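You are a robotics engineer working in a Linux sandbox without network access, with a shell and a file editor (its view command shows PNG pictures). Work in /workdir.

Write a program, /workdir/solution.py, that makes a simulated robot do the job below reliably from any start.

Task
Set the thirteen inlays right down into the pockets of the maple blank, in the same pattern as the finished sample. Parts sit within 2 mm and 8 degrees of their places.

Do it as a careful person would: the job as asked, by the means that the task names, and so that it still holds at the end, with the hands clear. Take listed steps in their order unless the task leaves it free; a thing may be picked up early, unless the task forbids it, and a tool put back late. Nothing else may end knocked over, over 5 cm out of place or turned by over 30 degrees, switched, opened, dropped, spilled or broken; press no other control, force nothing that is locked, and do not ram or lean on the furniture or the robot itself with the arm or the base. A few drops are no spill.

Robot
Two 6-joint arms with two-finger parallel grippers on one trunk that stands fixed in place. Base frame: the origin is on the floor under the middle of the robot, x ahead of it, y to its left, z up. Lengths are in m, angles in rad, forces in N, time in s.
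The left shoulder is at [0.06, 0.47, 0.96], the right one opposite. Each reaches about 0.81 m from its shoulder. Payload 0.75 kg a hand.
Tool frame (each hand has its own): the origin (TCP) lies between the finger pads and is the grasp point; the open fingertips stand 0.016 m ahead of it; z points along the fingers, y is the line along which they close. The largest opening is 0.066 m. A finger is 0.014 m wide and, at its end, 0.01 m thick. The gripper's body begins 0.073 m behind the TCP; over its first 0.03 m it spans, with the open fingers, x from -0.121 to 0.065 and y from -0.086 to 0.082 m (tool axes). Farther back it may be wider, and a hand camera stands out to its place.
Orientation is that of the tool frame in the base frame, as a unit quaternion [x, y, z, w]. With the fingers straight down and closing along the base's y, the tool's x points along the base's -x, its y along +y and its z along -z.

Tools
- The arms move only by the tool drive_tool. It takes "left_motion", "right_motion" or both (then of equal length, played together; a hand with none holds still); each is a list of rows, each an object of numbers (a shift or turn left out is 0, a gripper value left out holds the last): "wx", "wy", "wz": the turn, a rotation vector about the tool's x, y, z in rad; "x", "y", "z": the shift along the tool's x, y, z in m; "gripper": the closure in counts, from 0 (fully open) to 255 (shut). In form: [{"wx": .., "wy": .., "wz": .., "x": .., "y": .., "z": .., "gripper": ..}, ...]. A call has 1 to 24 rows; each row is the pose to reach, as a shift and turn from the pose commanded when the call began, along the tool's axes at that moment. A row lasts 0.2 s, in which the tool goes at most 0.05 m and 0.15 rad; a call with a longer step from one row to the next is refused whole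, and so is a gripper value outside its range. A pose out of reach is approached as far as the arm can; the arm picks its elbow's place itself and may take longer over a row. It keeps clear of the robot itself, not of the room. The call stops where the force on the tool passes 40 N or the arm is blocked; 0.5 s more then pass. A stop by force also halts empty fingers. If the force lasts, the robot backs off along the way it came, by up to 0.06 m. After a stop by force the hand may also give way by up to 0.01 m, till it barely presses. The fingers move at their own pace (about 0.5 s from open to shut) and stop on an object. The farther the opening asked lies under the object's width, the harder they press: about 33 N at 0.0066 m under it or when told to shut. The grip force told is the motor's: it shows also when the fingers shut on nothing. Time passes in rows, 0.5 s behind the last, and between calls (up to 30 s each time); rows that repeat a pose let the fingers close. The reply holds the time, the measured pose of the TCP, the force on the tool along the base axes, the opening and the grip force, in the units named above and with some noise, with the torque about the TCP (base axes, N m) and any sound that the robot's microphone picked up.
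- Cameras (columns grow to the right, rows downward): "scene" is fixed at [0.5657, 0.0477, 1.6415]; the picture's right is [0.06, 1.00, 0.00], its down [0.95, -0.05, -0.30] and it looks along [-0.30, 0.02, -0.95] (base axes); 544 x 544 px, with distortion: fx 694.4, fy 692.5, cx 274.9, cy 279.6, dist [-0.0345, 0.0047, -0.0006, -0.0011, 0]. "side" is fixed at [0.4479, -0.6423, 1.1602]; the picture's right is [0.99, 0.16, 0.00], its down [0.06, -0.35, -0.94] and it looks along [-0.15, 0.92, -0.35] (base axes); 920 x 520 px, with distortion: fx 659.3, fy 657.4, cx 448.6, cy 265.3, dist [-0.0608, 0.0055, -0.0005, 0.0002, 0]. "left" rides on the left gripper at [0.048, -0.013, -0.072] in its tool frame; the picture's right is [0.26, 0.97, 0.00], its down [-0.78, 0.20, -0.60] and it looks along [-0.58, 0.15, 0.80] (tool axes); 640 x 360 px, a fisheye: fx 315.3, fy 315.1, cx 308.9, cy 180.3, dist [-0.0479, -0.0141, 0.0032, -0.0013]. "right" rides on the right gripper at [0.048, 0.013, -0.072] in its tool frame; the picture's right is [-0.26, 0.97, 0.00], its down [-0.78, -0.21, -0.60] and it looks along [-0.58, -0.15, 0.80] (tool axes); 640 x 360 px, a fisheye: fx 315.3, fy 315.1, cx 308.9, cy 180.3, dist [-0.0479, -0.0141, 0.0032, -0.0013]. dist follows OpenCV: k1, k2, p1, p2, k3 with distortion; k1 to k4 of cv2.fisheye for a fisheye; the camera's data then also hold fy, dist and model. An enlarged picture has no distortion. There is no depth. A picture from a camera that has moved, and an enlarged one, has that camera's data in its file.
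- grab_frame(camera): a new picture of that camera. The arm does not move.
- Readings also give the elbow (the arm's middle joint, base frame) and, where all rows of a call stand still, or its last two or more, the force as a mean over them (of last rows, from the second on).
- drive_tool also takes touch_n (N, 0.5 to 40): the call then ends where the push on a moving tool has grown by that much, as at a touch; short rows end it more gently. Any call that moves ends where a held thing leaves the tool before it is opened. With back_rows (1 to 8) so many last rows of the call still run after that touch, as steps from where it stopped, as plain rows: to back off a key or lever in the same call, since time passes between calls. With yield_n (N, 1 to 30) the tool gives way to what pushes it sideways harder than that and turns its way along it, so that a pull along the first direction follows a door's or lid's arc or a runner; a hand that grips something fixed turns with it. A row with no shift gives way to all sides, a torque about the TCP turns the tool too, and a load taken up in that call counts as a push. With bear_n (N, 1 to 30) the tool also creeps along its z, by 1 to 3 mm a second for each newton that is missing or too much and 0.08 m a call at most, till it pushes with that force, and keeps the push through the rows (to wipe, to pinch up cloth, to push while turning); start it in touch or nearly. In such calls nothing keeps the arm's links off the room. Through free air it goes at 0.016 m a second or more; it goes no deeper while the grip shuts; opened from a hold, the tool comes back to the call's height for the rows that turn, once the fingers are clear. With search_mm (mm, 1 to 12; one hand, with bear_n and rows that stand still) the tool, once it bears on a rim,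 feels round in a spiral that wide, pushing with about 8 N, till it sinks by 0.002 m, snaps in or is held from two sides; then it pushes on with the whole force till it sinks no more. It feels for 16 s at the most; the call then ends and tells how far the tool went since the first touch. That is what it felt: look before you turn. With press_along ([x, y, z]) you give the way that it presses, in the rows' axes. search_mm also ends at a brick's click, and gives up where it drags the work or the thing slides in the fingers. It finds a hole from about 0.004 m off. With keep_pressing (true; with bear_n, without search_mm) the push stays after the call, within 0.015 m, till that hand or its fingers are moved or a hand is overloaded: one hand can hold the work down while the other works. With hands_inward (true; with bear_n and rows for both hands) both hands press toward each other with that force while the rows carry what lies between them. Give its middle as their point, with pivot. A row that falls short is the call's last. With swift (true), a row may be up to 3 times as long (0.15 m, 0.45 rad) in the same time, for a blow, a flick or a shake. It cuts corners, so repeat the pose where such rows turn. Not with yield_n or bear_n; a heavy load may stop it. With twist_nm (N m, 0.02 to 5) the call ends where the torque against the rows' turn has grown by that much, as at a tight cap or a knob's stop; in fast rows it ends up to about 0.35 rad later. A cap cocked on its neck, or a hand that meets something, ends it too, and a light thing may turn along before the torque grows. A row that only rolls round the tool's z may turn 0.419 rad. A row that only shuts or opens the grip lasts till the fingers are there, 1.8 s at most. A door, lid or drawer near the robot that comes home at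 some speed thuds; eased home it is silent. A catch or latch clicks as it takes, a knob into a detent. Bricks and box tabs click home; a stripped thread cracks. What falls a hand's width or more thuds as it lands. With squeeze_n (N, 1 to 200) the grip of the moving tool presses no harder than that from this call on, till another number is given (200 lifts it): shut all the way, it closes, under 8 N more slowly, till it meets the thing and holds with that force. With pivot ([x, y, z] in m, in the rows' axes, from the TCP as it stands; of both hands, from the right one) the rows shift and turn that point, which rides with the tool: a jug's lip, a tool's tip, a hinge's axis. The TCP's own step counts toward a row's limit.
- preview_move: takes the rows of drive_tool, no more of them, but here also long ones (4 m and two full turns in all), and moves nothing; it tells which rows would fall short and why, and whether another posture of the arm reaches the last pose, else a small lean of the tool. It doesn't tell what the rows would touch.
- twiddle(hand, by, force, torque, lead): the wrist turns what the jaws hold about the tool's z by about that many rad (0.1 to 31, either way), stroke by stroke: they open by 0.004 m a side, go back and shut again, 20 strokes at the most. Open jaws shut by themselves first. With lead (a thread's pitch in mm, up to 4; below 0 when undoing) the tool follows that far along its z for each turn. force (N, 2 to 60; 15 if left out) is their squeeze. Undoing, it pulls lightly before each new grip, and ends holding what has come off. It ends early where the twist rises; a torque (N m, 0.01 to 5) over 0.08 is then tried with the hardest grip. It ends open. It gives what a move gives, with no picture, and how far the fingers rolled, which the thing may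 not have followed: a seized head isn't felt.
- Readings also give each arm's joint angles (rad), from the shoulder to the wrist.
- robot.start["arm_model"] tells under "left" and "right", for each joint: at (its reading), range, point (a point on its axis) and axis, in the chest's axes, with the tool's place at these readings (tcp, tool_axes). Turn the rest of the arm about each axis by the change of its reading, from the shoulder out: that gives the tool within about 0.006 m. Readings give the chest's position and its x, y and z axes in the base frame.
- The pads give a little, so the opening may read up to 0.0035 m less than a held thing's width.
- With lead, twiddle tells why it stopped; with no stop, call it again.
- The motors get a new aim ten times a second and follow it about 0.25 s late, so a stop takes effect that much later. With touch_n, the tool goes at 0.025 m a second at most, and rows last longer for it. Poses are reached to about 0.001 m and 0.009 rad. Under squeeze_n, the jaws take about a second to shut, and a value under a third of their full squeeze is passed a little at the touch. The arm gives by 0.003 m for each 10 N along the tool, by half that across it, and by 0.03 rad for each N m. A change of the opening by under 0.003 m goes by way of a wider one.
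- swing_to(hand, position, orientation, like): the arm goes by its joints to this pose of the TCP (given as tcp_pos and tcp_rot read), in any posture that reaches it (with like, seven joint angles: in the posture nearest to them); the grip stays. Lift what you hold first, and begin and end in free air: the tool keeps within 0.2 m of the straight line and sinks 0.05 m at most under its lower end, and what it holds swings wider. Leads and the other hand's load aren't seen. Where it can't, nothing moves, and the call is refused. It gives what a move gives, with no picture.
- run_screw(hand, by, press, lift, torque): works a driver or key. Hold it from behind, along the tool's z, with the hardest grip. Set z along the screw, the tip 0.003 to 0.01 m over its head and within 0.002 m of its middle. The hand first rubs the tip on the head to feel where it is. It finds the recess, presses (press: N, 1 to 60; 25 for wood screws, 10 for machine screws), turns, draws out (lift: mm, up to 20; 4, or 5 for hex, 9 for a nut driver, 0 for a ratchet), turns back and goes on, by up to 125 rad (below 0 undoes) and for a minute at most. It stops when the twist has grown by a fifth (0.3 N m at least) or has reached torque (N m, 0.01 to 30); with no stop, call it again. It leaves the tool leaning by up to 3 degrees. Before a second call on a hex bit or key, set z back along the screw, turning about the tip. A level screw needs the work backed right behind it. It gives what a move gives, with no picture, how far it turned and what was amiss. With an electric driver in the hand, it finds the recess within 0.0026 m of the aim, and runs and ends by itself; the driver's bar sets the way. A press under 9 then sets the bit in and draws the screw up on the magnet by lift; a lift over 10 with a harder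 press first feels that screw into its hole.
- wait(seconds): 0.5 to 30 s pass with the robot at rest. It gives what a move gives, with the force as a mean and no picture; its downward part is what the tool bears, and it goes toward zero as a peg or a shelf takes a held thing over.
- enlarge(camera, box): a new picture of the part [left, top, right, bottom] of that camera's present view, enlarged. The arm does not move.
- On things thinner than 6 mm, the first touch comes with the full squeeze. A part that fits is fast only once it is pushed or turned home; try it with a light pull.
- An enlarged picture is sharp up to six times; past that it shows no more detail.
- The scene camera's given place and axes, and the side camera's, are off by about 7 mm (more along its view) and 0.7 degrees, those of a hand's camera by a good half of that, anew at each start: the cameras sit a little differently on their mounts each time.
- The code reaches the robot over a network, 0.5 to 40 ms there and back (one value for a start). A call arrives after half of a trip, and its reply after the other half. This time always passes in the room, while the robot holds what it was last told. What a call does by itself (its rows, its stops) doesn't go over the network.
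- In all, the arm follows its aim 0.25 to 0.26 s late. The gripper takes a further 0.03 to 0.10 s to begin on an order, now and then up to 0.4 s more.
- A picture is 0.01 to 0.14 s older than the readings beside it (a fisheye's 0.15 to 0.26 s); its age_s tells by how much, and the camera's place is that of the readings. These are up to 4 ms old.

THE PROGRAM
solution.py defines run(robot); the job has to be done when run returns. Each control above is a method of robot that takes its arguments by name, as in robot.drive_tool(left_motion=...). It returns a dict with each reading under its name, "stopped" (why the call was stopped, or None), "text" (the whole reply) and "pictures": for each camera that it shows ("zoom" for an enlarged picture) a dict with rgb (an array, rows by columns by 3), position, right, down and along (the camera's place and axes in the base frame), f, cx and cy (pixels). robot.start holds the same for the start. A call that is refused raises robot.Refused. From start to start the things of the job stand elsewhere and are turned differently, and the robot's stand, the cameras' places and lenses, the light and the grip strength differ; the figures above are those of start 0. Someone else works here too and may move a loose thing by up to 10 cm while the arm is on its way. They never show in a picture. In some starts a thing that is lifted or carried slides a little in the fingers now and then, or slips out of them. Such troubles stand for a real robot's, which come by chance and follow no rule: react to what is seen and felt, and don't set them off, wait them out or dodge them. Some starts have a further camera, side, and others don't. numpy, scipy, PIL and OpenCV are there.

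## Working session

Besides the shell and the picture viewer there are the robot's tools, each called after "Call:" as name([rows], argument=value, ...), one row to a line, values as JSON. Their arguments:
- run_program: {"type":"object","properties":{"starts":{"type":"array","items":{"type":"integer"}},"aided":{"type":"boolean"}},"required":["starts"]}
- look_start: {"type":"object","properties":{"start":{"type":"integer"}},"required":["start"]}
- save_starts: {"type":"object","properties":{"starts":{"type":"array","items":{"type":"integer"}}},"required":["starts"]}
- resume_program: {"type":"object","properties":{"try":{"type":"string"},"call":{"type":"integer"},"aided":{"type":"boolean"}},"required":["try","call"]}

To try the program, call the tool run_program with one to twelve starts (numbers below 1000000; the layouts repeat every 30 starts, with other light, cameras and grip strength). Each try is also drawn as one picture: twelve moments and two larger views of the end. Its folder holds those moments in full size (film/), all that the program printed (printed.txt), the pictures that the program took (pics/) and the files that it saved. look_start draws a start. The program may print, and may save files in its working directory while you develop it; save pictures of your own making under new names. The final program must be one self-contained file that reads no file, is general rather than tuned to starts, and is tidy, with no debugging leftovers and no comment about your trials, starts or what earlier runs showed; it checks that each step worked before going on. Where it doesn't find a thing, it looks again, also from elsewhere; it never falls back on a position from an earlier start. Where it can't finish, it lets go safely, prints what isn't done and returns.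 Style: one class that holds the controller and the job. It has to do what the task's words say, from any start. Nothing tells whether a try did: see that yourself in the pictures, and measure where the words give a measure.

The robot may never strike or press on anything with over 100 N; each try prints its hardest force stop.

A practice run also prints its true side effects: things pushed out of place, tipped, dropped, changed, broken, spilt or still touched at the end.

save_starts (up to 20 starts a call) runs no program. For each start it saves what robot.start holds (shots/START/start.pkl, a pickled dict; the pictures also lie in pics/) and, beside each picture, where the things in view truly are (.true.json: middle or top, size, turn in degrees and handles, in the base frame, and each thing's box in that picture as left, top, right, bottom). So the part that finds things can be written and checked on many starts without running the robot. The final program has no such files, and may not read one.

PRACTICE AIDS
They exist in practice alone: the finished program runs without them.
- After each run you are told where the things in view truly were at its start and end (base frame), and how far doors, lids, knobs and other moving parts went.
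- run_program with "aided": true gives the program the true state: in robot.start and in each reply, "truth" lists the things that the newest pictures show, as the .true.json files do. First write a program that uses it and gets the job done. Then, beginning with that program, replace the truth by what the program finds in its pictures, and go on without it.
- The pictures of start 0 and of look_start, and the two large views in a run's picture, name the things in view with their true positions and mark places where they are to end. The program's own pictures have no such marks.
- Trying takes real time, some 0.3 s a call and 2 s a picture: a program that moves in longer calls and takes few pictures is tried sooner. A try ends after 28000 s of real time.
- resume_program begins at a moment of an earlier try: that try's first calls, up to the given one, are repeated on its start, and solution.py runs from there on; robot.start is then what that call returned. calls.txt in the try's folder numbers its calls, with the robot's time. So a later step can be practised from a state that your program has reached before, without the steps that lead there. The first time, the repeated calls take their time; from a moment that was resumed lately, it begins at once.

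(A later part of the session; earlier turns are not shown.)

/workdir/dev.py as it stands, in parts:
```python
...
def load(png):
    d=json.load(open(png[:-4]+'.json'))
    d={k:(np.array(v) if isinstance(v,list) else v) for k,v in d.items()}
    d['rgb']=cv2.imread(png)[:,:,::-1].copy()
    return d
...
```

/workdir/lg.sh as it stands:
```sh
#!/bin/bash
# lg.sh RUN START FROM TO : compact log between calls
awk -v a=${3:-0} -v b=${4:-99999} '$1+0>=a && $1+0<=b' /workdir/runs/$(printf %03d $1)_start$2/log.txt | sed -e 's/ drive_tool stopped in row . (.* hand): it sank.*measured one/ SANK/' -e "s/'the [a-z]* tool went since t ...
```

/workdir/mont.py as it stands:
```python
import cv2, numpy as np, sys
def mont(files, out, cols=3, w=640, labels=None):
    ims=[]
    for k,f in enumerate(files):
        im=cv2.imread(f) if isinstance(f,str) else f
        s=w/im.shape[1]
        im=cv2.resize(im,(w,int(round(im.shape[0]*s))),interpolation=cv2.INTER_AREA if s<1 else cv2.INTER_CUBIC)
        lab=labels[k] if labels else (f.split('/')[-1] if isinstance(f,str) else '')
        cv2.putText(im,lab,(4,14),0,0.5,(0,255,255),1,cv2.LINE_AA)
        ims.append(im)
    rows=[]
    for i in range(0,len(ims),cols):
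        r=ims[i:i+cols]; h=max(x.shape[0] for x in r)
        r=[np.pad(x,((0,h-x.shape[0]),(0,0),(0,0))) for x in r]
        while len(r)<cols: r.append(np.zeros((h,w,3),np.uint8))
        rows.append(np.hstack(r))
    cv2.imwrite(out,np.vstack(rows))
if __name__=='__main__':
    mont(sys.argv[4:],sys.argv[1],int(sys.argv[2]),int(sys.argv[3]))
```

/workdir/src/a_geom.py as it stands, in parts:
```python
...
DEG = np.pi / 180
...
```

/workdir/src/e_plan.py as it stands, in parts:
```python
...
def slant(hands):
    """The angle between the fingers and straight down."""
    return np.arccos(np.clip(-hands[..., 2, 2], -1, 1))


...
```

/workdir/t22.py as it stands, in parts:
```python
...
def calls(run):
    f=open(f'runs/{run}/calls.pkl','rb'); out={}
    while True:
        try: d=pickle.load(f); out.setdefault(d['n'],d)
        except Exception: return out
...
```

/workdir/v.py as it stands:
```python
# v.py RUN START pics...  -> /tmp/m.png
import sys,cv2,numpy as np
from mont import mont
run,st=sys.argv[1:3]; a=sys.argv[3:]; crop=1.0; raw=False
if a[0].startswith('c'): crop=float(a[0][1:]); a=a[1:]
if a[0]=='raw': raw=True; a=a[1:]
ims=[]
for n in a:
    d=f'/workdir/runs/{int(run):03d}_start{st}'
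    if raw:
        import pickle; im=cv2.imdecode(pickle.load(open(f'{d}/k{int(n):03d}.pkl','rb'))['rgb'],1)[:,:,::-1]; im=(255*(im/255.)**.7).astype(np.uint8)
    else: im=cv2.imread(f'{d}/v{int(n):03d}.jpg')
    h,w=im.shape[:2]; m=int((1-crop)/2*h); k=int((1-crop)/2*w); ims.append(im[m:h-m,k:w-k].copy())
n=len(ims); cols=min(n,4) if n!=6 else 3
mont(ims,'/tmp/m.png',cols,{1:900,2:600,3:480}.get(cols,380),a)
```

```bash
cd /workdir; ./lg.sh 21 158 100 140 | grep -v -E "found pic"; echo; ./lg.sh 21 158 372 382 | grep -v -E "found pic"; echo ...; ./lg.sh 21 158 535 600 | grep -v -E "found pic"
```

```text
 105 241 held pic 29 True s0.89 c1.00 n77 SLID(0.70) [-2.1 -0.3 3.3 |0.4 -0.2 -0.3] o20.9
 105 241 blank pic 29 2 True s0.90 n324 [-0.3 0.3 -0.5 |0.4 0.1 -0.2]
 105 241 off (1.8 -2.4 12.5) tilt 1.2
 107 245 held pic 30 True s0.76 c1.00 n75 first [0.4 -0.1 0.0 |0.0 -0.4 0.2] o20.9
 107 245 blank pic 30 2 True s0.91 n465 [-0.9 0.1 0.0 |0.0 -0.1 0.0]
 107 245 off (2.0 2.4 15.1) tilt 19.0
 108 250 ENTER bar 2 right sl37 tilt13 wend0 down40 pull15 aim (-1.5 0.0 0.0) F [-5. 1. 1.]
 109 250 blank pic 31 2 True s0.89 n299 [0.4 0.1 0.2 |0.3 -0.0 -0.1]
 109 250 RESULT (-1.1 0.6 -2.5) tilt 0.2
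 110 251 fingers 34.0 -> 34.0 hand (609.6 -154.0 794.8)
 113 254 blank pic 32 2 True s0.92 n294 [0.7 0.3 2.6 |-0.6 -0.6 0.1]
 113 254 PROUD 2 pic 32 s0.88 c1.00 n39 [0.3 0.6 2.6 |-5.1 3.2 0.5]
 116 263 blank pic 33 2 True s0.77 n382 [-1.0 -0.4 -1.4 |0.2 0.3 0.4]
 119 270 PRESS sway0.0
 120 272 PRESSED 2 right sl21
 122 273 blank pic 34 2 True s0.86 n278 [0.8 -0.8 3.9 |-0.7 0.1 -0.4]
 122 273 PROUD 2 pic 34 s0.51 c1.00 n80 [-0.8 1.0 0.7 |-7.3 -3.1 -0.4]
 124 276 blank pic 35 2 True s0.84 n266 [-0.2 1.1 0.3 |0.1 -0.1 0.3]
 124 276 OUT 2 pic 35 s0.43 c1.00 n54 [-0.4 -1.2 1.4 |10.3 2.1 0.1]
 126 281 blank pic 36 2 True s0.82 n238 [-1.3 -1.8 -0.4 |-0.5 0.4 0.1]
 126 281 PROUD 2 pic 36 s0.54 c1.00 n52 [-0.3 -0.1 -0.9 |0.3 -5.2 -2.7]
 128 285 blank pic 37 2 True s0.77 n379 [-0.2 -0.1 -0.1 |0.1 0.0 0.2]
 133 296 PRESS sway0.0
 134 297 PRESSED 2 right sl21
 136 298 blank pic 38 2 True s0.94 n261 [-0.6 0.1 1.6 |-0.6 0.5 -0.4]
 136 298 PROUD 2 pic 38 s0.51 c1.00 n81 [-1.0 1.2 0.4 |-9.8 -4.4 -0.7]
 138 302 blank pic 39 2 True s0.86 n265 [0.5 0.4 -0.4 |-0.1 -0.2 0.1]
 138 302 OUT 2 pic 39 s0.23 c1.00 n40 [0.0 0.8 -2.2 |-8.6 -0.5 2.4]
 138 302 MISHAP the teal bar does not sit in its pocket

 372 818 held pic 111 True s0.72 c0.97 n64 first [-0.4 0.1 -0.3 |0.1 -1.2 0.4] o6.7
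 372 818 blank pic 111 8 True s0.94 n299 [-0.0 0.1 1.3 |-0.0 -0.2 -0.1]
 372 818 off (2.2 -1.0 14.1) tilt 9.0
 374 821 held pic 112 True s0.71 c0.95 n64 first [-0.1 -0.0 0.0 |-0.0 -0.3 -0.1] o6.7
 374 821 blank pic 112 8 True s0.94 n338 [-0.4 0.3 -1.7 |-0.1 0.0 0.1]
 374 821 off (3.0 0.4 19.1) tilt 15.9
 376 823 held pic 113 True s0.72 c0.94 n64 first [0.2 -0.0 -0.1 |0.0 0.3 0.4] o6.7
 376 823 blank pic 113 8 True s0.94 n319 [0.2 0.5 1.1 |0.1 -0.1 -0.0]
 376 823 off (1.1 1.6 14.7) tilt 15.4
 377 828 ENTER bar 8 right sl43 tilt13 wend9 down30 pull5 aim (-3.0 0.8 0.0) F [-11. -0. 5.]
 378 828 blank pic 114 8 True s0.95 n233 [1.0 -0.6 -0.7 |0.1 0.0 0.1]
 378 828 RESULT (-0.1 0.7 2.6) tilt 9.0
 380 834 PRESS sway1.8
 381 834 blank pic 115 8 True s0.93 n233 [-0.2 0.0 0.0 |-0.0 -0.0 -0.0]
 381 834 RESULT (1.3 0.2 1.5) tilt 9.7
 382 835 fingers 20.0 -> 19.7 hand (610.4 -14.4 796.9)
...
 535 1156 blank pic 156 1 True s0.93 n186 [-2.5 0.8 0.1 |0.3 0.1 -0.1]
 535 1156 HOME 0 pic 156 s0.96 c1.00 n51 [-0.2 -0.2 0.1 |-0.7 -0.5 -0.7]
 535 1156 HOME 1 pic 156 s0.98 c1.00 n29 [-0.0 0.0 -0.1 |-0.1 -0.9 -0.0]
 535 1156 HOME 2 pic 156 s0.98 c1.00 n60 [-0.1 0.0 0.0 |-0.9 -0.7 -0.2]
 537 1160 blank pic 157 4 True s0.94 n261 [-0.2 -0.3 -1.1 |-0.0 0.0 -0.3]
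 537 1160 HOME 3 pic 157 s0.92 c1.00 n53 [-0.2 0.1 -0.3 |-0.3 -0.6 -0.1]
 537 1160 HOME 4 pic 157 s0.96 c1.00 n38 [-0.0 -0.2 -0.0 |-0.8 0.1 -0.4]
 537 1160 HOME 5 pic 157 s0.95 c1.00 n28 [-0.0 0.1 -0.2 |0.4 -1.3 0.0]
 539 1163 blank pic 158 6 True s0.79 n244 [-1.3 1.2 -1.7 |-0.6 0.2 -0.2]
 539 1163 HOME 6 pic 158 s0.97 c1.00 n61 [-0.0 0.1 -0.2 |-0.1 -1.2 0.1]
 541 1166 blank pic 159 8 True s0.87 n237 [0.4 1.1 -0.5 |-0.2 -0.3 -0.3]
 541 1166 HOME 7 pic 159 s0.98 c1.00 n31 [-0.1 0.3 -0.3 |-0.4 -1.7 0.0]
 541 1166 PROUD 8 pic 159 s0.70 c1.00 n45 [-0.1 0.0 1.7 |-1.7 -8.9 1.3]
 541 1166 HOME 9 pic 159 s0.95 c1.00 n53 [-0.2 -0.0 -0.3 |0.1 -0.8 0.0]
 543 1170 blank pic 160 8 True s0.85 n324 [-0.1 -1.1 -2.3 |-0.6 0.2 -0.4]
 546 1177 PRESS sway0.0
 547 1178 PRESSED 8 right sl42
 549 1180 blank pic 161 8 True s0.93 n192 [0.5 0.5 1.9 |-0.2 -0.1 -0.1]
 549 1180 PROUD 8 pic 161 s0.86 c1.00 n57 [0.4 -0.6 4.3 |-0.1 -13.8 1.1]
 551 1183 blank pic 162 8 True s0.93 n198 [-0.2 0.6 -0.9 |-0.3 -0.2 -0.3]
 551 1183 PROUD 8 pic 162 s0.65 c1.00 n43 [-0.0 -0.0 1.9 |-1.8 -6.7 1.0]
 553 1187 blank pic 163 8 True s0.85 n323 [-0.2 0.4 0.3 |-0.3 -0.1 -0.0]
 560 1200 PRESS sway0.0
 561 1202 PRESSED 8 right sl43
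 563 1203 blank pic 164 8 True s0.92 n184 [0.3 0.3 2.0 |-0.3 -0.2 -0.1]
 563 1203 PROUD 8 pic 164 s0.86 c1.00 n55 [0.5 -0.7 4.4 |-0.1 -14.0 1.6]
 565 1207 blank pic 165 8 True s0.93 n204 [-0.7 -1.0 -1.3 |-0.6 0.2 -0.1]
 565 1207 PROUD 8 pic 165 s0.94 c1.00 n49 [1.3 -0.9 4.2 |0.1 -14.7 1.3]
 567 1211 blank pic 166 8 True s0.86 n326 [-0.8 -0.2 -1.4 |-0.4 -0.1 -0.0]
 570 1218 PRESS sway0.0
 571 1219 PRESSED 8 right sl42
 573 1220 blank pic 167 8 True s0.92 n200 [0.1 0.6 0.7 |-0.2 -0.0 -0.1]
 573 1220 PROUD 8 pic 167 s0.93 c1.00 n55 [0.6 -0.9 4.3 |0.2 -14.3 1.0]
 578 1231 blank pic 168 8 True s0.91 n164 [-1.0 0.1 -0.8 |0.6 0.5 0.4]
 578 1231 OUT 8 pic 168 s0.42 c1.00 n47 [-0.2 -0.2 1.4 |0.8 -13.3 -1.6]
 578 1231 MISHAP the black bar does not sit in its pocket
 590 1237 overview pic 169 cast [ 0.0142 -0.0102]
 590 1237 survey 1 lacking set()
 590 1237 plan 8 black bar (609.8 -15.5 795.0) t16 y-1 s0.90 cost inf
 590 1237 SEARCHED 1 lacking set()
 590 1237 plan 8 black bar (609.8 -15.5 795.0) t16 y-1 s0.90 cost inf
 590 1237 SEARCHED 1 lacking set()
 590 1237 plan 8 black bar (609.8 -15.5 795.0) t16 y-1 s0.90 cost inf
 590 1237 SEARCHED 1 lacking set()
 590 1237 plan 8 black bar (609.8 -15.5 795.0) t16 y-1 s0.90 cost inf
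 590 1237 SEARCHED 1 lacking set()
 590 1237 plan 8 black bar (609.8 -15.5 795.0) t16 y-1 s0.90 cost inf
 590 1237 SEARCHED 1 lacking set()
 590 1237 plan 8 black bar (609.8 -15.5 795.0) t16 y-1 s0.90 cost inf
 593 1248 blank pic 170 9 True s0.84 n264 [-1.0 -1.0 -1.8 |0.3 0.2 0.1]
 593 1248 HOME 9 pic 170 s0.95 c1.00 n54 [-0.2 -0.2 -0.4 |-0.1 -0.7 -0.3]
 595 1251 blank pic 171 11 True s0.85 n185 [-1.0 -0.7 0.3 |-0.0 0.2 -0.2]
 595 1251 HOME 10 pic 171 s0.90 c1.00 n44 [-0.1 -0.1 0.1 |-0.4 0.0 0.4]
 595 1251 HOME 11 pic 171 s0.98 c1.00 n31 [-0.1 -0.1 -0.1 |0.1 -0.3 -0.0]
 595 1251 HOME 12 pic 171 s0.98 c1.00 n51 [-0.1 0.1 0.0 |-0.2 -1.1 0.2]
 595 1251 plan 8 black bar (609.8 -15.5 795.0) t16 y-1 s0.90 cost inf
 599 1259 END cpu 223
```

```bash
cd /workdir; python3 v.py 21 174 c0.6 117 149 151 152 154 158; cp /tmp/m.png /tmp/m1.png;  python3 v.py 21 158 c0.7 159 161 165 168 29 32 34 39
```

```text
(no output)
```

View /tmp/m1.png

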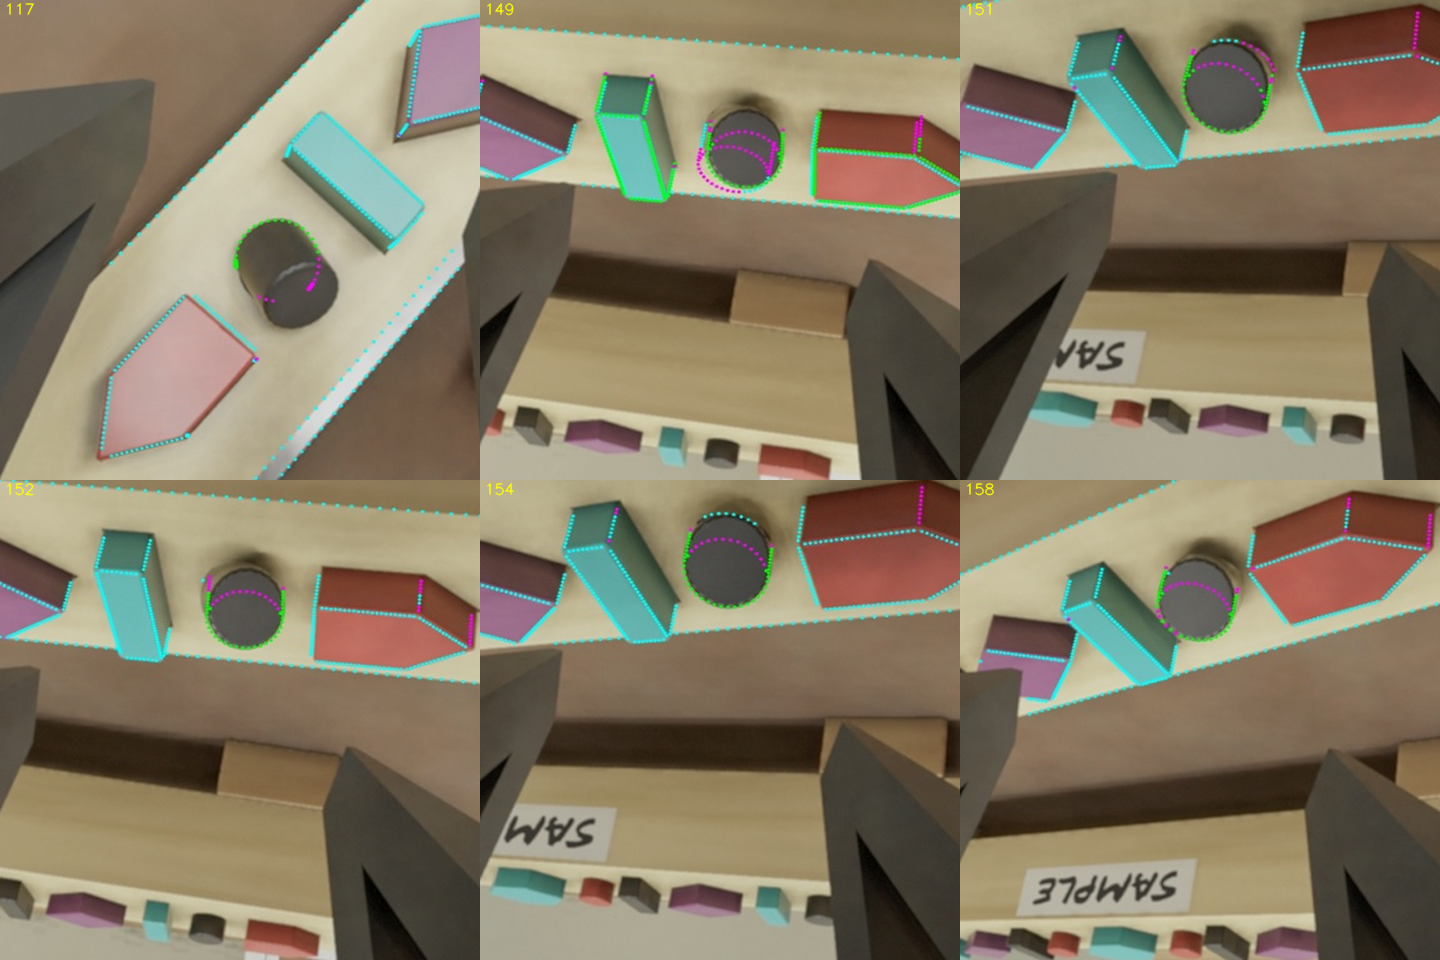

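View /tmp/m.png

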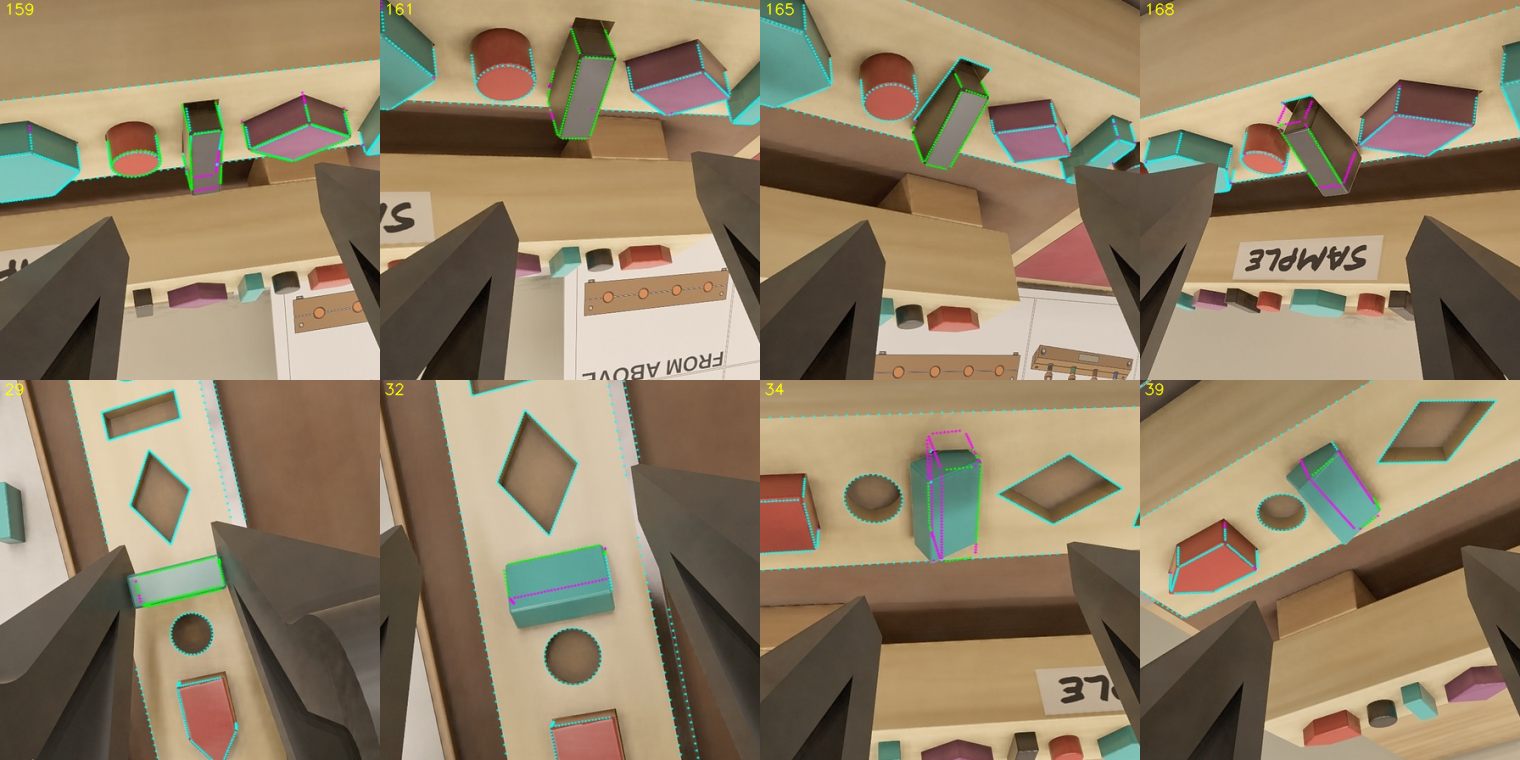

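```bash
cd /workdir; ./lg.sh 21 158 382 386; echo; ./lg.sh 21 153 350 420 | grep -v -E "blank pic|HOME" | head -50; echo;  ./lg.sh 21 172 76 100 | grep -v -E "blank pic|HOME" | head -60
```

```text
 382 835 fingers 20.0 -> 19.7 hand (610.4 -14.4 796.9)
 385 838 blank pic 116 8 True s0.93 n237 [-0.7 0.7 1.1 |-0.1 -0.2 -0.1]
 385 838 HOME 8 pic 116 s0.69 c1.00 n40 [0.0 0.3 0.8 |-1.3 -1.4 1.2]
 385 838 plan 7 red dot (542.8 -61.4 753.5) t0 y150 s0.86 cost 1.0 right w12 slant 42>42 roll 0 seat

 353 758 track pic 109 s0.97 c1.00 n37 [-0.3 0.1 0.1 |-0.0 -0.0 -0.0] z 753.6
 356 762 track pic 110 s0.98 c1.00 n36 [0.5 1.7 -0.0 |-0.0 -0.0 -0.0] z 753.6
 357 763 fingers 0.0 -> 10.9 hand (521.7 80.5 758.5)
 361 778 ! drive_tool stopped in row 10 (left hand): the held thing left the tool; the commanded pose is now the measured one []
 361 778 MISHAP the left arm stopped: stopped in row 10 (left hand): the held thing left the tool; the commanded pose is now the measured one
 370 783 overview pic 111 cast [0.0204 0.025 ]
 370 783 found pic 111 purple diamond (490.6 -59.6 753.5) t0 y10 s0.97
 370 783 found pic 111 black bar (398.7 103.4 750.9) t90 y171 s0.61
 370 783 found pic 111 black bar (495.0 -51.2 752.1) t80 y78 s0.54
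 370 783 survey 3 lacking {('red', 'dot')}
 372 797 found pic 112 black dot (670.3 325.7 746.0) t90 y40 s0.79
 372 797 found pic 112 red arrow (684.5 261.0 746.9) t90 y108 s0.52
 372 797 found pic 112 black bar (568.1 211.8 749.4) t45 y78 s0.81
 374 802 found pic 113 black dot (659.8 327.8 746.0) t90 y44 s0.78
 374 802 found pic 113 black dot (505.0 333.0 746.0) t90 y-95 s0.65
 376 808 found pic 114 red dot (677.7 66.0 746.5) t0 y150 s0.87
 376 808 found pic 114 black dot (658.6 324.5 746.0) t90 y37 s0.65
 376 808 SEARCHED 8 lacking set()
 376 808 plan 3 purple diamond (490.6 -59.6 753.5) t0 y10 s0.97 cost 5.4 right w15 slant 42>42 roll 0 rest (524.0 0.0 753.5) t0
 376 808 plan 7 red dot (677.7 66.0 746.5) t0 y150 s0.87 cost inf
 381 826 found pic 115 purple diamond (486.5 -58.7 753.5) t0 y10 s0.94
 381 826 plan 3 purple diamond (486.5 -58.7 753.5) t0 y10 s0.94 cost 1.2 right w15 slant 42>42 roll -0 seat
 384 835 track pic 116 s0.96 c1.00 n85 [1.8 -0.1 -0.4 |0.1 0.0 -0.2] z 753.2
 387 838 track pic 117 s0.94 c1.00 n85 [-0.3 0.8 -0.2 |0.0 0.1 -0.3] z 752.9
 388 840 fingers 0.0 -> 14.2 hand (490.0 -53.5 757.8)
 391 845 held pic 118 True s0.86 c0.60 n85 SLID(0.70) [-2.8 -0.9 2.6 |1.6 1.9 2.0] o14.2
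 391 845 off (-4.0 1.7 10.3) tilt 3.8
 393 850 held pic 119 True s0.86 c0.95 n84 first [-0.2 -0.0 0.2 |0.1 0.1 0.3] o14.2
 393 850 off (1.9 1.0 16.8) tilt 19.5
 394 856 ENTER diamond 3 right sl41 tilt13 wend0 down52 pull52 aim (-1.5 -0.0 0.0) F [-6. -1. 1.]
 395 856 RESULT (0.5 1.0 0.4) tilt 0.7
 396 857 fingers 27.1 -> 27.1 hand (604.7 -21.3 796.4)
 399 860 plan 7 red dot (677.7 66.0 746.5) t0 y150 s0.87 cost inf
 399 860 SEARCHED 6 lacking set()
 399 860 plan 7 red dot (677.7 66.0 746.5) t0 y150 s0.87 cost inf
 399 860 SEARCHED 6 lacking set()
 399 860 plan 7 red dot (677.7 66.0 746.5) t0 y150 s0.87 cost inf
 399 860 SEARCHED 6 lacking set()
 399 860 plan 7 red dot (677.7 66.0 746.5) t0 y150 s0.87 cost inf
 399 860 SEARCHED 6 lacking set()
 399 860 plan 7 red dot (677.7 66.0 746.5) t0 y150 s0.87 cost inf
 413 900 plan 7 red dot (677.7 66.0 746.5) t0 y150 s0.87 cost inf
 417 909 END cpu 183

 79 193 track pic 25 s0.94 c1.00 n56 [-0.2 0.7 -0.3 |0.0 0.0 0.2] z 753.0
 80 195 fingers 0.0 -> 10.8 hand (459.1 -15.4 756.9)
 84 203 held pic 26 True s0.62 c1.00 n52 first [-0.9 -0.0 0.1 |-0.0 -0.0 0.0] o10.8
 84 203 off (2.2 -1.1 22.3) tilt 1.0
 85 206 ! drive_tool stopped in row 8 (right hand): the held thing left the tool; the commanded pose is now the measured one []
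 85 206 MISHAP the right arm stopped: stopped in row 8 (right hand): the held thing left the tool; the commanded pose is now the measured one
 94 211 overview pic 27 cast [-0.0155 -0.0251]
 94 211 found pic 27 purple diamond (448.7 -89.1 753.5) t0 y27 s0.91
 94 211 found pic 27 teal bar (518.2 -7.9 753.5) t0 y153 s0.92
 94 211 found pic 27 teal lozenge (459.1 37.3 753.5) t0 y-174 s0.78
 94 211 found pic 27 red arrow (514.7 208.7 753.5) t0 y130 s0.93
 94 211 found pic 27 red arrow (506.8 113.4 753.5) t0 y168 s0.87
 94 211 found pic 27 purple diamond (490.7 160.7 753.5) t0 y64 s0.87
 94 211 found pic 27 black bar (434.6 -151.6 750.0) t24 y-129 s0.85
 94 211 found pic 27 red dot (550.1 -138.1 746.5) t0 y153 s0.85
 94 211 found pic 27 black dot (655.1 -65.0 746.5) t0 y177 s0.85
 94 211 found pic 27 red dot (505.2 61.8 753.5) t0 y150 s0.87
 94 211 found pic 27 black dot (470.9 126.4 753.5) t0 y170 s0.85
 94 211 survey 12 lacking set()
 94 211 plan 4 black bar (434.6 -151.6 750.0) t24 y-129 s0.85 cost 4.8 right w8 slant 23>43 roll 5 seat
 94 211 plan 8 black bar (410.1 218.2 746.5) t0 y-61 s0.40 cost 0.7 left w8 slant 36>36 roll -0 seat
 98 236 MISHAP the black bar is not where it was seen
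```

```bash
cd /workdir; cat > drops.py <<'E'
from dev import *
for f in sorted(glob.glob('runs/0[12]*/calls.pkl')):
    if f<'runs/016': continue
    C=[]; h=open(f,'rb')
    while True:
        try: C.append(pickle.load(h))
        except EOFError: break
    for a,c in zip(C,C[1:]):
        if c.get('stopped') and 'left the tool' in c['stopped']:
            t=[x for x in C if x['n']<c['n'] and x['who'][0]=='set_fingers']
            print(f[5:17],c['n'],c['who'][:3],c['side'],c['stopped'][11:17],'of',len(c['rows']),'from',(a['hand'][:3,3]*1e3).round(),'at',(c['hand'][:3,3]*1e3).round(),'o%.1f'%(a['o']*1e3),'sl%.0f'%(slant(c['hand'])/DEG),'since grip %.1f'%(c['t']-t[-1]['t']))
E
python3 drops.py
```

```text
Traceback (most recent call last):
  File "/workdir/drops.py", line 11, in <module>
    print(f[5:17],c['n'],c['who'][:3],c['side'],c['stopped'][11:17],'of',len(c['rows']),'from',(a['hand'][:3,3]*1e3).round(),'at',(c['hand'][:3,3]*1e3).round(),'o%.1f'%(a['o']*1e3),'sl%.0f'%(slant(c['hand'])/DEG),'since grip %.1f'%(c['t']-t[-1]['t']))
                                                                                                                                                                                                                                               ~^^^^
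IndexError: list index out of range
```

```bash
cd /workdir; sed -i "s/t=\[x for x in C if x\['n'\]<c\['n'\] and x\['who'\]\[0\]=='set_fingers'\]/t=[x for x in C if x['n']<c['n'] and 'set_fingers' in x['who']] or [c]/" drops.py; python3 drops.py; grep -c "SLID" runs/02[01]*/log.txt | tr '\n' ' '
```

```text
019_start38/ 1104 ['call', 'work_in', 'work_in'] left row 3  of 22 from [613.  48. 806.] at [614.  48. 803.] o11.0 sl38 since grip 12.2
020_start128 418 ['call', 'insert', 'fill'] left row 3  of 8 from [611.  34. 804.] at [615.  34. 816.] o7.0 sl49 since grip 93.3
020_start128 594 ['call', 'travel', 'set_down'] left row 8  of 12 from [615.  36. 823.] at [516.  43. 819.] o6.6 sl46 since grip 18.8
021_start153 361 ['call', 'travel', 'insert'] left row 10 of 24 from [578.  72. 832.] at [590.  72. 832.] o10.8 sl29 since grip 14.8
021_start154 229 ['call', 'travel', 'insert'] left row 13 of 14 from [383. 208. 764.] at [503.  79. 808.] o7.0 sl5 since grip 4.5
021_start156 138 ['call', 'travel', 'insert'] right row 18 of 24 from [441. -97. 767.] at [452. -77. 845.] o10.9 sl18 since grip 5.8
021_start172 85 ['call', 'enter', 'insert'] right row 8  of 11 from [608. -77. 815.] at [607. -82. 809.] o10.8 sl45 since grip 11.2
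021_start174 393 ['call', 'set_fingers', 'pick'] right row 1  of 1 from [557.  20. 747.] at [558.  22. 748.] o37.1 sl38 since grip 36.9
021_start174 394 ['call', 'withdraw', 'free_hands'] right row 1  of 6 from [558.  22. 748.] at [558.  22. 748.] o0.0 sl38 since grip 0.7
runs/020_start122/log.txt:2 runs/020_start123/log.txt:3 runs/020_start124/log.txt:0 runs/020_start126/log.txt:0 runs/020_start127/log.txt:1 runs/020_start128/log.txt:5 runs/020_start130/log.txt:3 runs/020_start134/log.txt:3 runs/020_start135/log.txt:1 runs/020_start140/log.txt:1 runs/020_start144/log.txt:2 runs/020_start147/log.txt:4 runs/021_start153/log.txt:1 runs/021_start154/log.txt:0 runs/021_start156/log.txt:2 runs/021_start157/log.txt:1 runs/021_start158/log.txt:2 runs/021_start160/log.txt:2 runs/021_start164/log.txt:0 runs/021_start165/log.txt:0 runs/021_start170/log.txt:0 runs/021_start172/log.txt:5 runs/021_start174/log.txt:1 runs/021_start177/log.txt:1 
```

```bash
cd /workdir; python3 - <<'E'
import pickle,numpy as np
s=pickle.load(open('shots/3/start.pkl','rb'))
m=s['arm_model']
for side in ('left','right'):
    print(side,{k:v for k,v in m[side].items() if k!='joints'} if isinstance(m[side],dict) else '')
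    for j in (m[side]['joints'] if isinstance(m[side],dict) else m[side]): print(j)
print([k for k in s])
L=pickle.load(open('layouts.pkl','rb'))
for k in L:
    t=[x for x in L[k] if 'green cue' in x['name']]
    print(k,t[0]['centre'][:2] if t else None,end='; ')
E
```

```text
Traceback (most recent call last):
  File "<stdin>", line 3, in <module>
KeyError: 'arm_model'
```

```bash
cd /workdir; python3 v.py 21 153 raw 114 111; cp /tmp/m.png /tmp/m1.png; ./lg.sh 21 165 0 60 | grep -v "blank pic"; ./lg.sh 21 165 300 420 | grep -E "SEARCH|found"
```

```text
 3 3 assume blank [0.4976 0.0211 0.0175]
 5 9 fingertips left True 0.89 [-0.2 -0.3 -0.7 |-0.0 0.2 0.3]
 16 36 calibrated left cast [-0.0144 0.0267] [-0.4092 -0.0451 0.0404 1.3538 -1.0664 -0.1518] blank [0.5068 0.0364 0.0038]
 20 44 fingertips right True 0.95 [-0.2 1.2 3.3 |0.1 0.2 -0.1]
 30 67 calibrated right cast [0.0142 0.0021] [-0.7115 -0.175 0.1495 2.1957 -1.411 -2.9481] blank [0.5067 0.0364 0.0039]
 38 71 overview pic 13 cast [-0.0372 0. ]
 38 71 sample 13 rbtpbrtrbptb? [ 0.6109 0.0792 -0.1008]
 40 80 sample 14 rbtpbrtrbptbr [ 0.6129 0.079 -0.1008]
 40 80 order [[], [0, 2], [], [2, 4], [], [4], [5], [6, 8], [], [8, 10], [], [10], [11]]
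 40 80 found pic 13 teal lozenge (356.5 65.4 753.5) t0 y-100 s0.93
 40 80 found pic 13 red arrow (408.0 125.1 753.5) t0 y170 s0.98
 40 80 found pic 13 red arrow (407.1 176.7 753.5) t0 y-175 s0.97
 40 80 found pic 13 teal bar (442.7 -52.7 743.9) t90 y-106 s0.95
 40 80 found pic 13 purple diamond (331.2 158.7 747.5) t90 y85 s0.84
 40 80 found pic 13 teal bar (409.8 21.6 753.5) t0 y-99 s0.97
 40 80 found pic 13 black bar (333.3 197.0 749.3) t18 y8 s0.82
 40 80 found pic 13 black bar (365.6 -117.2 753.5) t0 y146 s0.97
 40 80 found pic 13 purple diamond (335.0 -46.9 749.1) t85 y107 s0.68
 40 80 found pic 13 red dot (408.9 73.4 753.5) t0 y151 s0.98
 40 80 found pic 13 red dot (455.6 -85.4 746.5) t0 y150 s0.91
 40 80 found pic 13 black bar (338.4 113.7 751.9) t80 y-15 s0.78
 40 80 found pic 13 black dot (365.7 -5.3 753.5) t0 y169 s0.99
 40 80 found pic 13 black bar (337.2 120.5 752.3) t75 y-20 s0.55
 40 80 survey 14 lacking {('black', 'dot')}
 42 114 found pic 15 red arrow (407.6 125.4 753.5) t0 y170 s0.99
 42 114 found pic 15 red arrow (407.0 177.1 753.5) t0 y-175 s0.99
 42 114 found pic 15 black bar (333.1 197.5 749.5) t19 y8 s0.81
 42 114 found pic 15 purple diamond (331.2 159.3 747.5) t90 y84 s0.83
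 42 114 found pic 15 red dot (408.2 74.2 753.5) t0 y171 s0.98
 42 114 found pic 15 black bar (338.3 113.5 751.9) t81 y-142 s0.70
 42 114 found pic 15 black dot (579.3 320.6 746.0) t90 y43 s0.82
 42 114 found pic 15 black bar (474.4 205.4 751.3) t56 y120 s0.83
 42 114 found pic 15 black bar (337.8 120.0 751.9) t80 y-163 s0.60
 42 114 SEARCHED 16 lacking set()
 42 114 plan 0 red arrow (407.6 125.4 753.5) t0 y170 s0.99 cost 0.9 right w14 slant 42>42 roll 0 seat
 47 133 found pic 16 red arrow (407.9 126.8 753.5) t0 y170 s0.97
 47 133 plan 0 red arrow (407.9 126.8 753.5) t0 y170 s0.97 cost 0.8 right w14 slant 42>42 roll 0 seat
 50 144 track pic 17 s0.85 c1.00 n94 [-0.3 1.1 0.0 |0.0 0.0 -0.3] z 753.5
 53 147 track pic 18 s0.83 c1.00 n94 [0.5 -0.4 -0.0 |0.0 -0.0 0.0] z 753.5
 54 149 fingers 0.0 -> 12.9 hand (409.0 136.8 759.1)
 57 154 held pic 19 True s0.83 c0.99 n76 first [0.2 -0.0 -0.0 |-0.1 -0.3 0.7] o12.9
 57 154 off (0.9 1.0 21.3) tilt 0.3
 59 158 held pic 20 True s0.83 c1.00 n77 first [0.3 -0.0 0.0 |0.0 -0.1 0.2] o12.9
 59 158 off (-1.0 -0.8 12.9) tilt 18.9
 60 163 ENTER arrow 0 right sl43 tilt13 wend0 down24 pull22 aim (-1.5 0.0 0.0) F [-7. 1. 3.]
 316 785 found pic 94 red arrow (407.7 177.1 753.5) t0 y-176 s0.95
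 337 845 found pic 101 purple diamond (330.8 158.0 747.5) t90 y84 s0.91
 355 884 found pic 105 purple diamond (381.6 7.2 753.5) t0 y-59 s0.87
 357 891 found pic 106 purple diamond (381.0 8.7 753.5) t0 y-59 s0.93
 383 945 SEARCHED 5 lacking set()
 383 945 SEARCHED 5 lacking set()
 383 945 SEARCHED 5 lacking set()
 383 945 SEARCHED 5 lacking set()
```

View /tmp/m1.png

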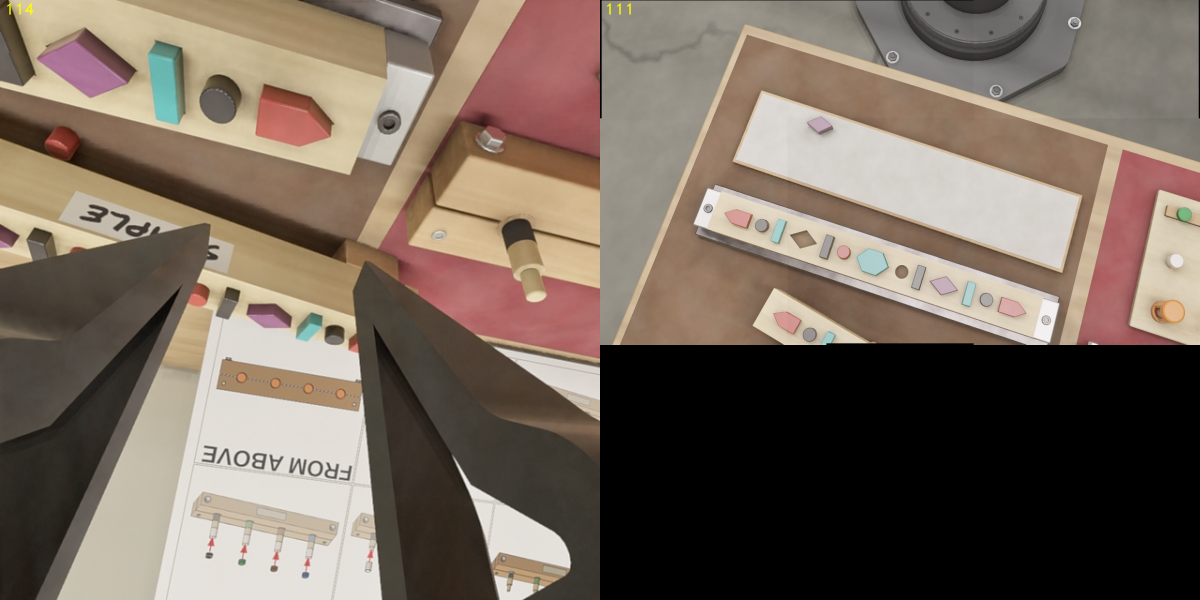

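```bash
cd /workdir; cat bview.py; ./lg.sh 21 157 38 50 | grep -E "black|MISHAP|SEARCH"; ./lg.sh 21 157 435 500 | grep -v -E "blank pic|HOME" | cut -c1-150| head -50; echo; ./lg.sh 21 177 30 60 | grep -E "black|MISHAP|SEARCH"
```

```text
# bview.py RUN_S:pic[:x,y] ... -> /tmp/m.png  (detector replay, crop round x,y in mm)
from bench import *
E=pickle.load(open('ds.pkl','rb')); ims=[]
def go(a):
    w=a.split(':'); r=w[0].replace('_','_start'); e=next(e for e in E if e.run==r and e.n==int(w[1])); p,j=prep(e)
    if len(w)>2:
        c=np.r_[np.array(w[2].split(','),float)*MM,.75]; f=j.note_inlays(p,c,0.04); q=pixels(p,c); h=int(0.03*p.f/np.linalg.norm(p.at[:3,3]-c)); s=max(1,round(200/h))
    else: f=j.note_inlays(p); s=1
    p.rgb=(255*(p.rgb/255.)**.7).astype(np.uint8); im=draw(p,f,s)
    if len(w)>2: im=cv2.getRectSubPix(im,(2*h*s,2*h*s),tuple(map(float,q*s)))
    print(a,[(name(x),'%.2f'%x.support,'t%.0f'%np.degrees(np.arccos(min(1,abs(x.pose[2,2]))))) for x in f],'bench',carry(inverse(j.bench),c).round(3) if len(w)>2 else '')
    return im
with mp.Pool(2) as pool: ims=pool.map(go,sys.argv[1:])
mont(ims,'/tmp/m.png',min(len(ims),5),300 if len(ims)>3 else 600,sys.argv[1:])
 43 82 found pic 13 black bar (437.0 -214.5 746.5) t0 y109 s0.91
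 43 82 found pic 13 black bar (429.8 168.1 746.5) t0 y174 s0.80
 43 82 found pic 13 black dot (446.3 -71.9 746.0) t90 y-87 s0.89
 43 82 found pic 13 black dot (494.2 40.1 753.5) t0 y170 s0.96
 43 82 found pic 13 black bar (530.2 -111.6 752.7) t64 y158 s0.52
 47 120 found pic 16 black dot (493.8 38.8 753.5) t0 y170 s0.89
 49 125 found pic 17 black dot (492.5 40.5 753.5) t0 y171 s0.89
 49 125 MISHAP the red arrow is not where it was seen
 435 962 fingers 26.0 -> 25.7 hand (601.6 -154.9 794.4)
 438 965 plan 1 black dot (446.2 -71.9 746.0) t90 y-87 s0.89 cost 3.0 right w12 slant 24>52 roll 5 rest (492.6 -51.0 754.7) t14
 440 973 found pic 126 black dot (444.4 -72.4 746.0) t90 y93 s0.78
 440 973 plan 1 black dot (444.4 -72.4 746.0) t90 y93 s0.78 cost 3.0 right w12 slant 25>52 roll -5 rest (492.6 -51.0 754.7) t14
 445 995 track pic 127 s0.82 c1.00 n56 [-0.7 -1.3 -0.2 |-0.0 -0.0 0.2] z 745.8
 449 1000 track pic 128 s0.37 c1.00 n56 [0.9 -1.4 -0.3 |-0.0 -0.0 0.1] z 745.6
 449 1000 MISHAP the black dot is not under the hand
 458 1006 overview pic 129 cast [ 0.0133 -0.0127]
 458 1006 found pic 129 black dot (446.2 -71.9 746.0) t90 y-87 s0.89
 458 1006 survey 1 lacking set()
 458 1006 plan 1 black dot (446.2 -71.9 746.0) t90 y-87 s0.89 cost 3.2 right w12 slant 24>52 roll 5 rest (492.6 -51.0 754.7) t14
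 461 1021 found pic 130 black bar (445.1 -78.3 750.9) t90 y-15 s0.58
 465 1037 found pic 131 black bar (444.1 -68.3 750.9) t90 y-31 s0.57
 465 1037 MISHAP the black dot is not where it was seen
 474 1044 overview pic 132 cast [ 0.0133 -0.0127]
 474 1044 survey 0 lacking {('black', 'dot')}
 476 1053 found pic 133 black dot (683.2 260.9 746.0) t90 y44 s0.80
 476 1053 found pic 133 black bar (577.0 149.5 750.9) t88 y175 s0.86
 476 1053 SEARCHED 2 lacking set()
 476 1053 plan 1 black dot (683.2 260.9 746.0) t90 y44 s0.80 cost inf
 476 1053 SEARCHED 2 lacking set()
 476 1053 plan 1 black dot (683.2 260.9 746.0) t90 y44 s0.80 cost inf
 476 1053 SEARCHED 2 lacking set()
 476 1053 plan 1 black dot (683.2 260.9 746.0) t90 y44 s0.80 cost inf
 476 1053 SEARCHED 2 lacking set()
 476 1053 plan 1 black dot (683.2 260.9 746.0) t90 y44 s0.80 cost inf
 476 1053 SEARCHED 2 lacking set()
 476 1053 plan 1 black dot (683.2 260.9 746.0) t90 y44 s0.80 cost inf
 492 1101 plan 1 black dot (683.2 260.9 746.0) t90 y44 s0.80 cost inf
 496 1113 END cpu 220

 40 83 found pic 13 black bar (467.3 -320.6 746.5) t0 y21 s0.87
 40 83 found pic 13 black bar (394.0 31.9 746.5) t0 y122 s0.81
 40 83 found pic 13 black dot (413.8 -183.2 746.0) t90 y91 s0.82
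 40 83 found pic 13 black dot (440.3 -62.3 753.5) t0 y-150 s0.90
```

```bash
cd /workdir; python3 v.py 21 157 126 127 128 130 131 133; cp /tmp/m.png /tmp/m1.png; ./lg.sh 21 154 362 460 | grep -v -E "blank pic|HOME" | cut -c1-150| head -50
```

```text
 362 810 held pic 112 True s0.73 c1.00 n51 first [-0.4 0.0 -0.5 |0.1 0.2 -0.3] o6.9
 362 810 off (1.7 -2.0 19.7) tilt 0.4
 364 814 held pic 113 True s0.65 c1.00 n50 first [-0.2 0.0 -0.2 |-0.2 -0.4 0.4] o6.9
 364 814 off (3.1 0.5 16.0) tilt 19.1
 365 821 ENTER bar 8 left sl6 tilt13 wend0 down29 pull4 aim (-1.5 -0.0 0.0) F [-10. 1. 4.]
 366 821 RESULT (0.6 0.5 -0.6) tilt 0.4
 367 822 fingers 20.0 -> 20.2 hand (506.2 79.3 788.6)
 370 825 plan 7 red dot (554.4 31.9 746.5) t0 y-167 s0.90 cost 2.5 left w12 slant 22>18 roll 11 seat
 374 833 MISHAP the red dot is not where it was seen
 383 839 overview pic 118 cast [0.0047 0.0234]
 383 839 found pic 118 purple diamond (378.0 140.3 753.5) t0 y5 s0.94
 383 839 survey 1 lacking {('red', 'dot')}
 385 852 found pic 119 purple diamond (377.3 139.7 753.5) t0 y-174 s0.98
 385 852 found pic 119 black dot (576.3 320.2 746.0) t90 y30 s0.83
 385 852 found pic 119 black bar (471.1 206.8 751.3) t57 y-123 s0.87
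 387 860 found pic 120 black dot (559.9 320.0 746.0) t90 y46 s0.78
 387 860 found pic 120 black dot (409.2 328.7 746.0) t90 y-89 s0.58
 389 864 found pic 121 black dot (547.6 317.9 746.0) t90 y62 s0.66
 398 888 found pic 124 purple diamond (376.3 135.3 753.5) t0 y-174 s0.99
 398 888 found pic 124 black bar (413.2 330.8 743.9) t90 y73 s0.89
 398 888 found pic 124 black bar (574.5 337.6 743.9) t90 y-124 s0.84
 400 895 found pic 125 purple diamond (378.9 135.5 753.5) t0 y8 s0.97
 400 895 found pic 125 black bar (414.0 337.3 747.3) t84 y82 s0.84
 402 903 found pic 126 purple diamond (380.6 133.8 753.5) t0 y-175 s0.98
 402 903 found pic 126 red arrow (500.1 138.2 800.6) t86 y-90 s0.65
 402 903 found pic 126 black bar (410.3 335.3 747.0) t83 y-86 s0.90
 404 909 SEARCHED 8 lacking {('red', 'dot')}
 404 909 plan 9 purple diamond (380.6 133.8 753.5) t0 y-175 s0.98 cost 0.1 left w15 slant 0>0 roll -0 seat
 409 922 found pic 128 purple diamond (377.6 140.2 753.5) t0 y-174 s0.96
 409 922 plan 9 purple diamond (377.6 140.2 753.5) t0 y-174 s0.96 cost 0.0 left w15 slant 0>0 roll -0 seat
 411 928 track pic 129 s0.83 c1.00 n88 [2.1 -0.2 0.1 |0.0 -0.1 -0.1] z 753.6
 415 933 track pic 130 s0.82 c1.00 n89 [-1.0 -0.2 0.0 |0.0 -0.0 -0.2] z 753.6
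 416 935 fingers 0.0 -> 13.9 hand (380.3 140.7 752.6)
 421 950 held pic 131 True s0.81 c1.00 n70 first [1.0 0.0 0.4 |-0.0 -0.1 0.2] o13.8
 421 950 off (1.3 -2.6 16.9) tilt 0.1
 423 953 held pic 132 True s0.80 c1.00 n70 first [0.0 -0.0 0.1 |0.0 -0.1 -0.0] o13.8
 423 953 off (0.7 2.1 17.6) tilt 19.2
 425 955 held pic 133 True s0.80 c1.00 n70 first [0.0 -0.0 0.0 |-0.0 -0.1 -0.0] o13.8
 425 955 off (1.6 0.5 16.3) tilt 19.5
 426 961 ENTER diamond 9 left sl0 tilt13 wend0 down39 pull39 aim (-1.5 0.0 0.0) F [-8. -1. 5.]
 427 961 RESULT (0.2 0.0 -0.3) tilt 0.0
 428 963 fingers 27.1 -> 27.0 hand (504.6 104.8 788.6)
 434 978 found pic 136 red dot (492.9 118.6 793.7) t71 y-160 s0.50
 434 978 SEARCHED 8 lacking set()
 434 978 plan 7 red dot (492.9 118.6 793.7) t71 y-160 s0.50 cost 2.9 left w12 slant 36>36 roll -7 seat
 440 997 MISHAP the red dot is not where it was seen
 449 1002 overview pic 139 cast [0.0047 0.0234]
 449 1002 found pic 139 red dot (554.4 31.9 746.5) t0 y-167 s0.90
 449 1002 survey 1 lacking set()
 449 1002 plan 7 red dot (554.4 31.9 746.5) t0 y-167 s0.90 cost 2.7 left w12 slant 22>18 roll 11 seat
```

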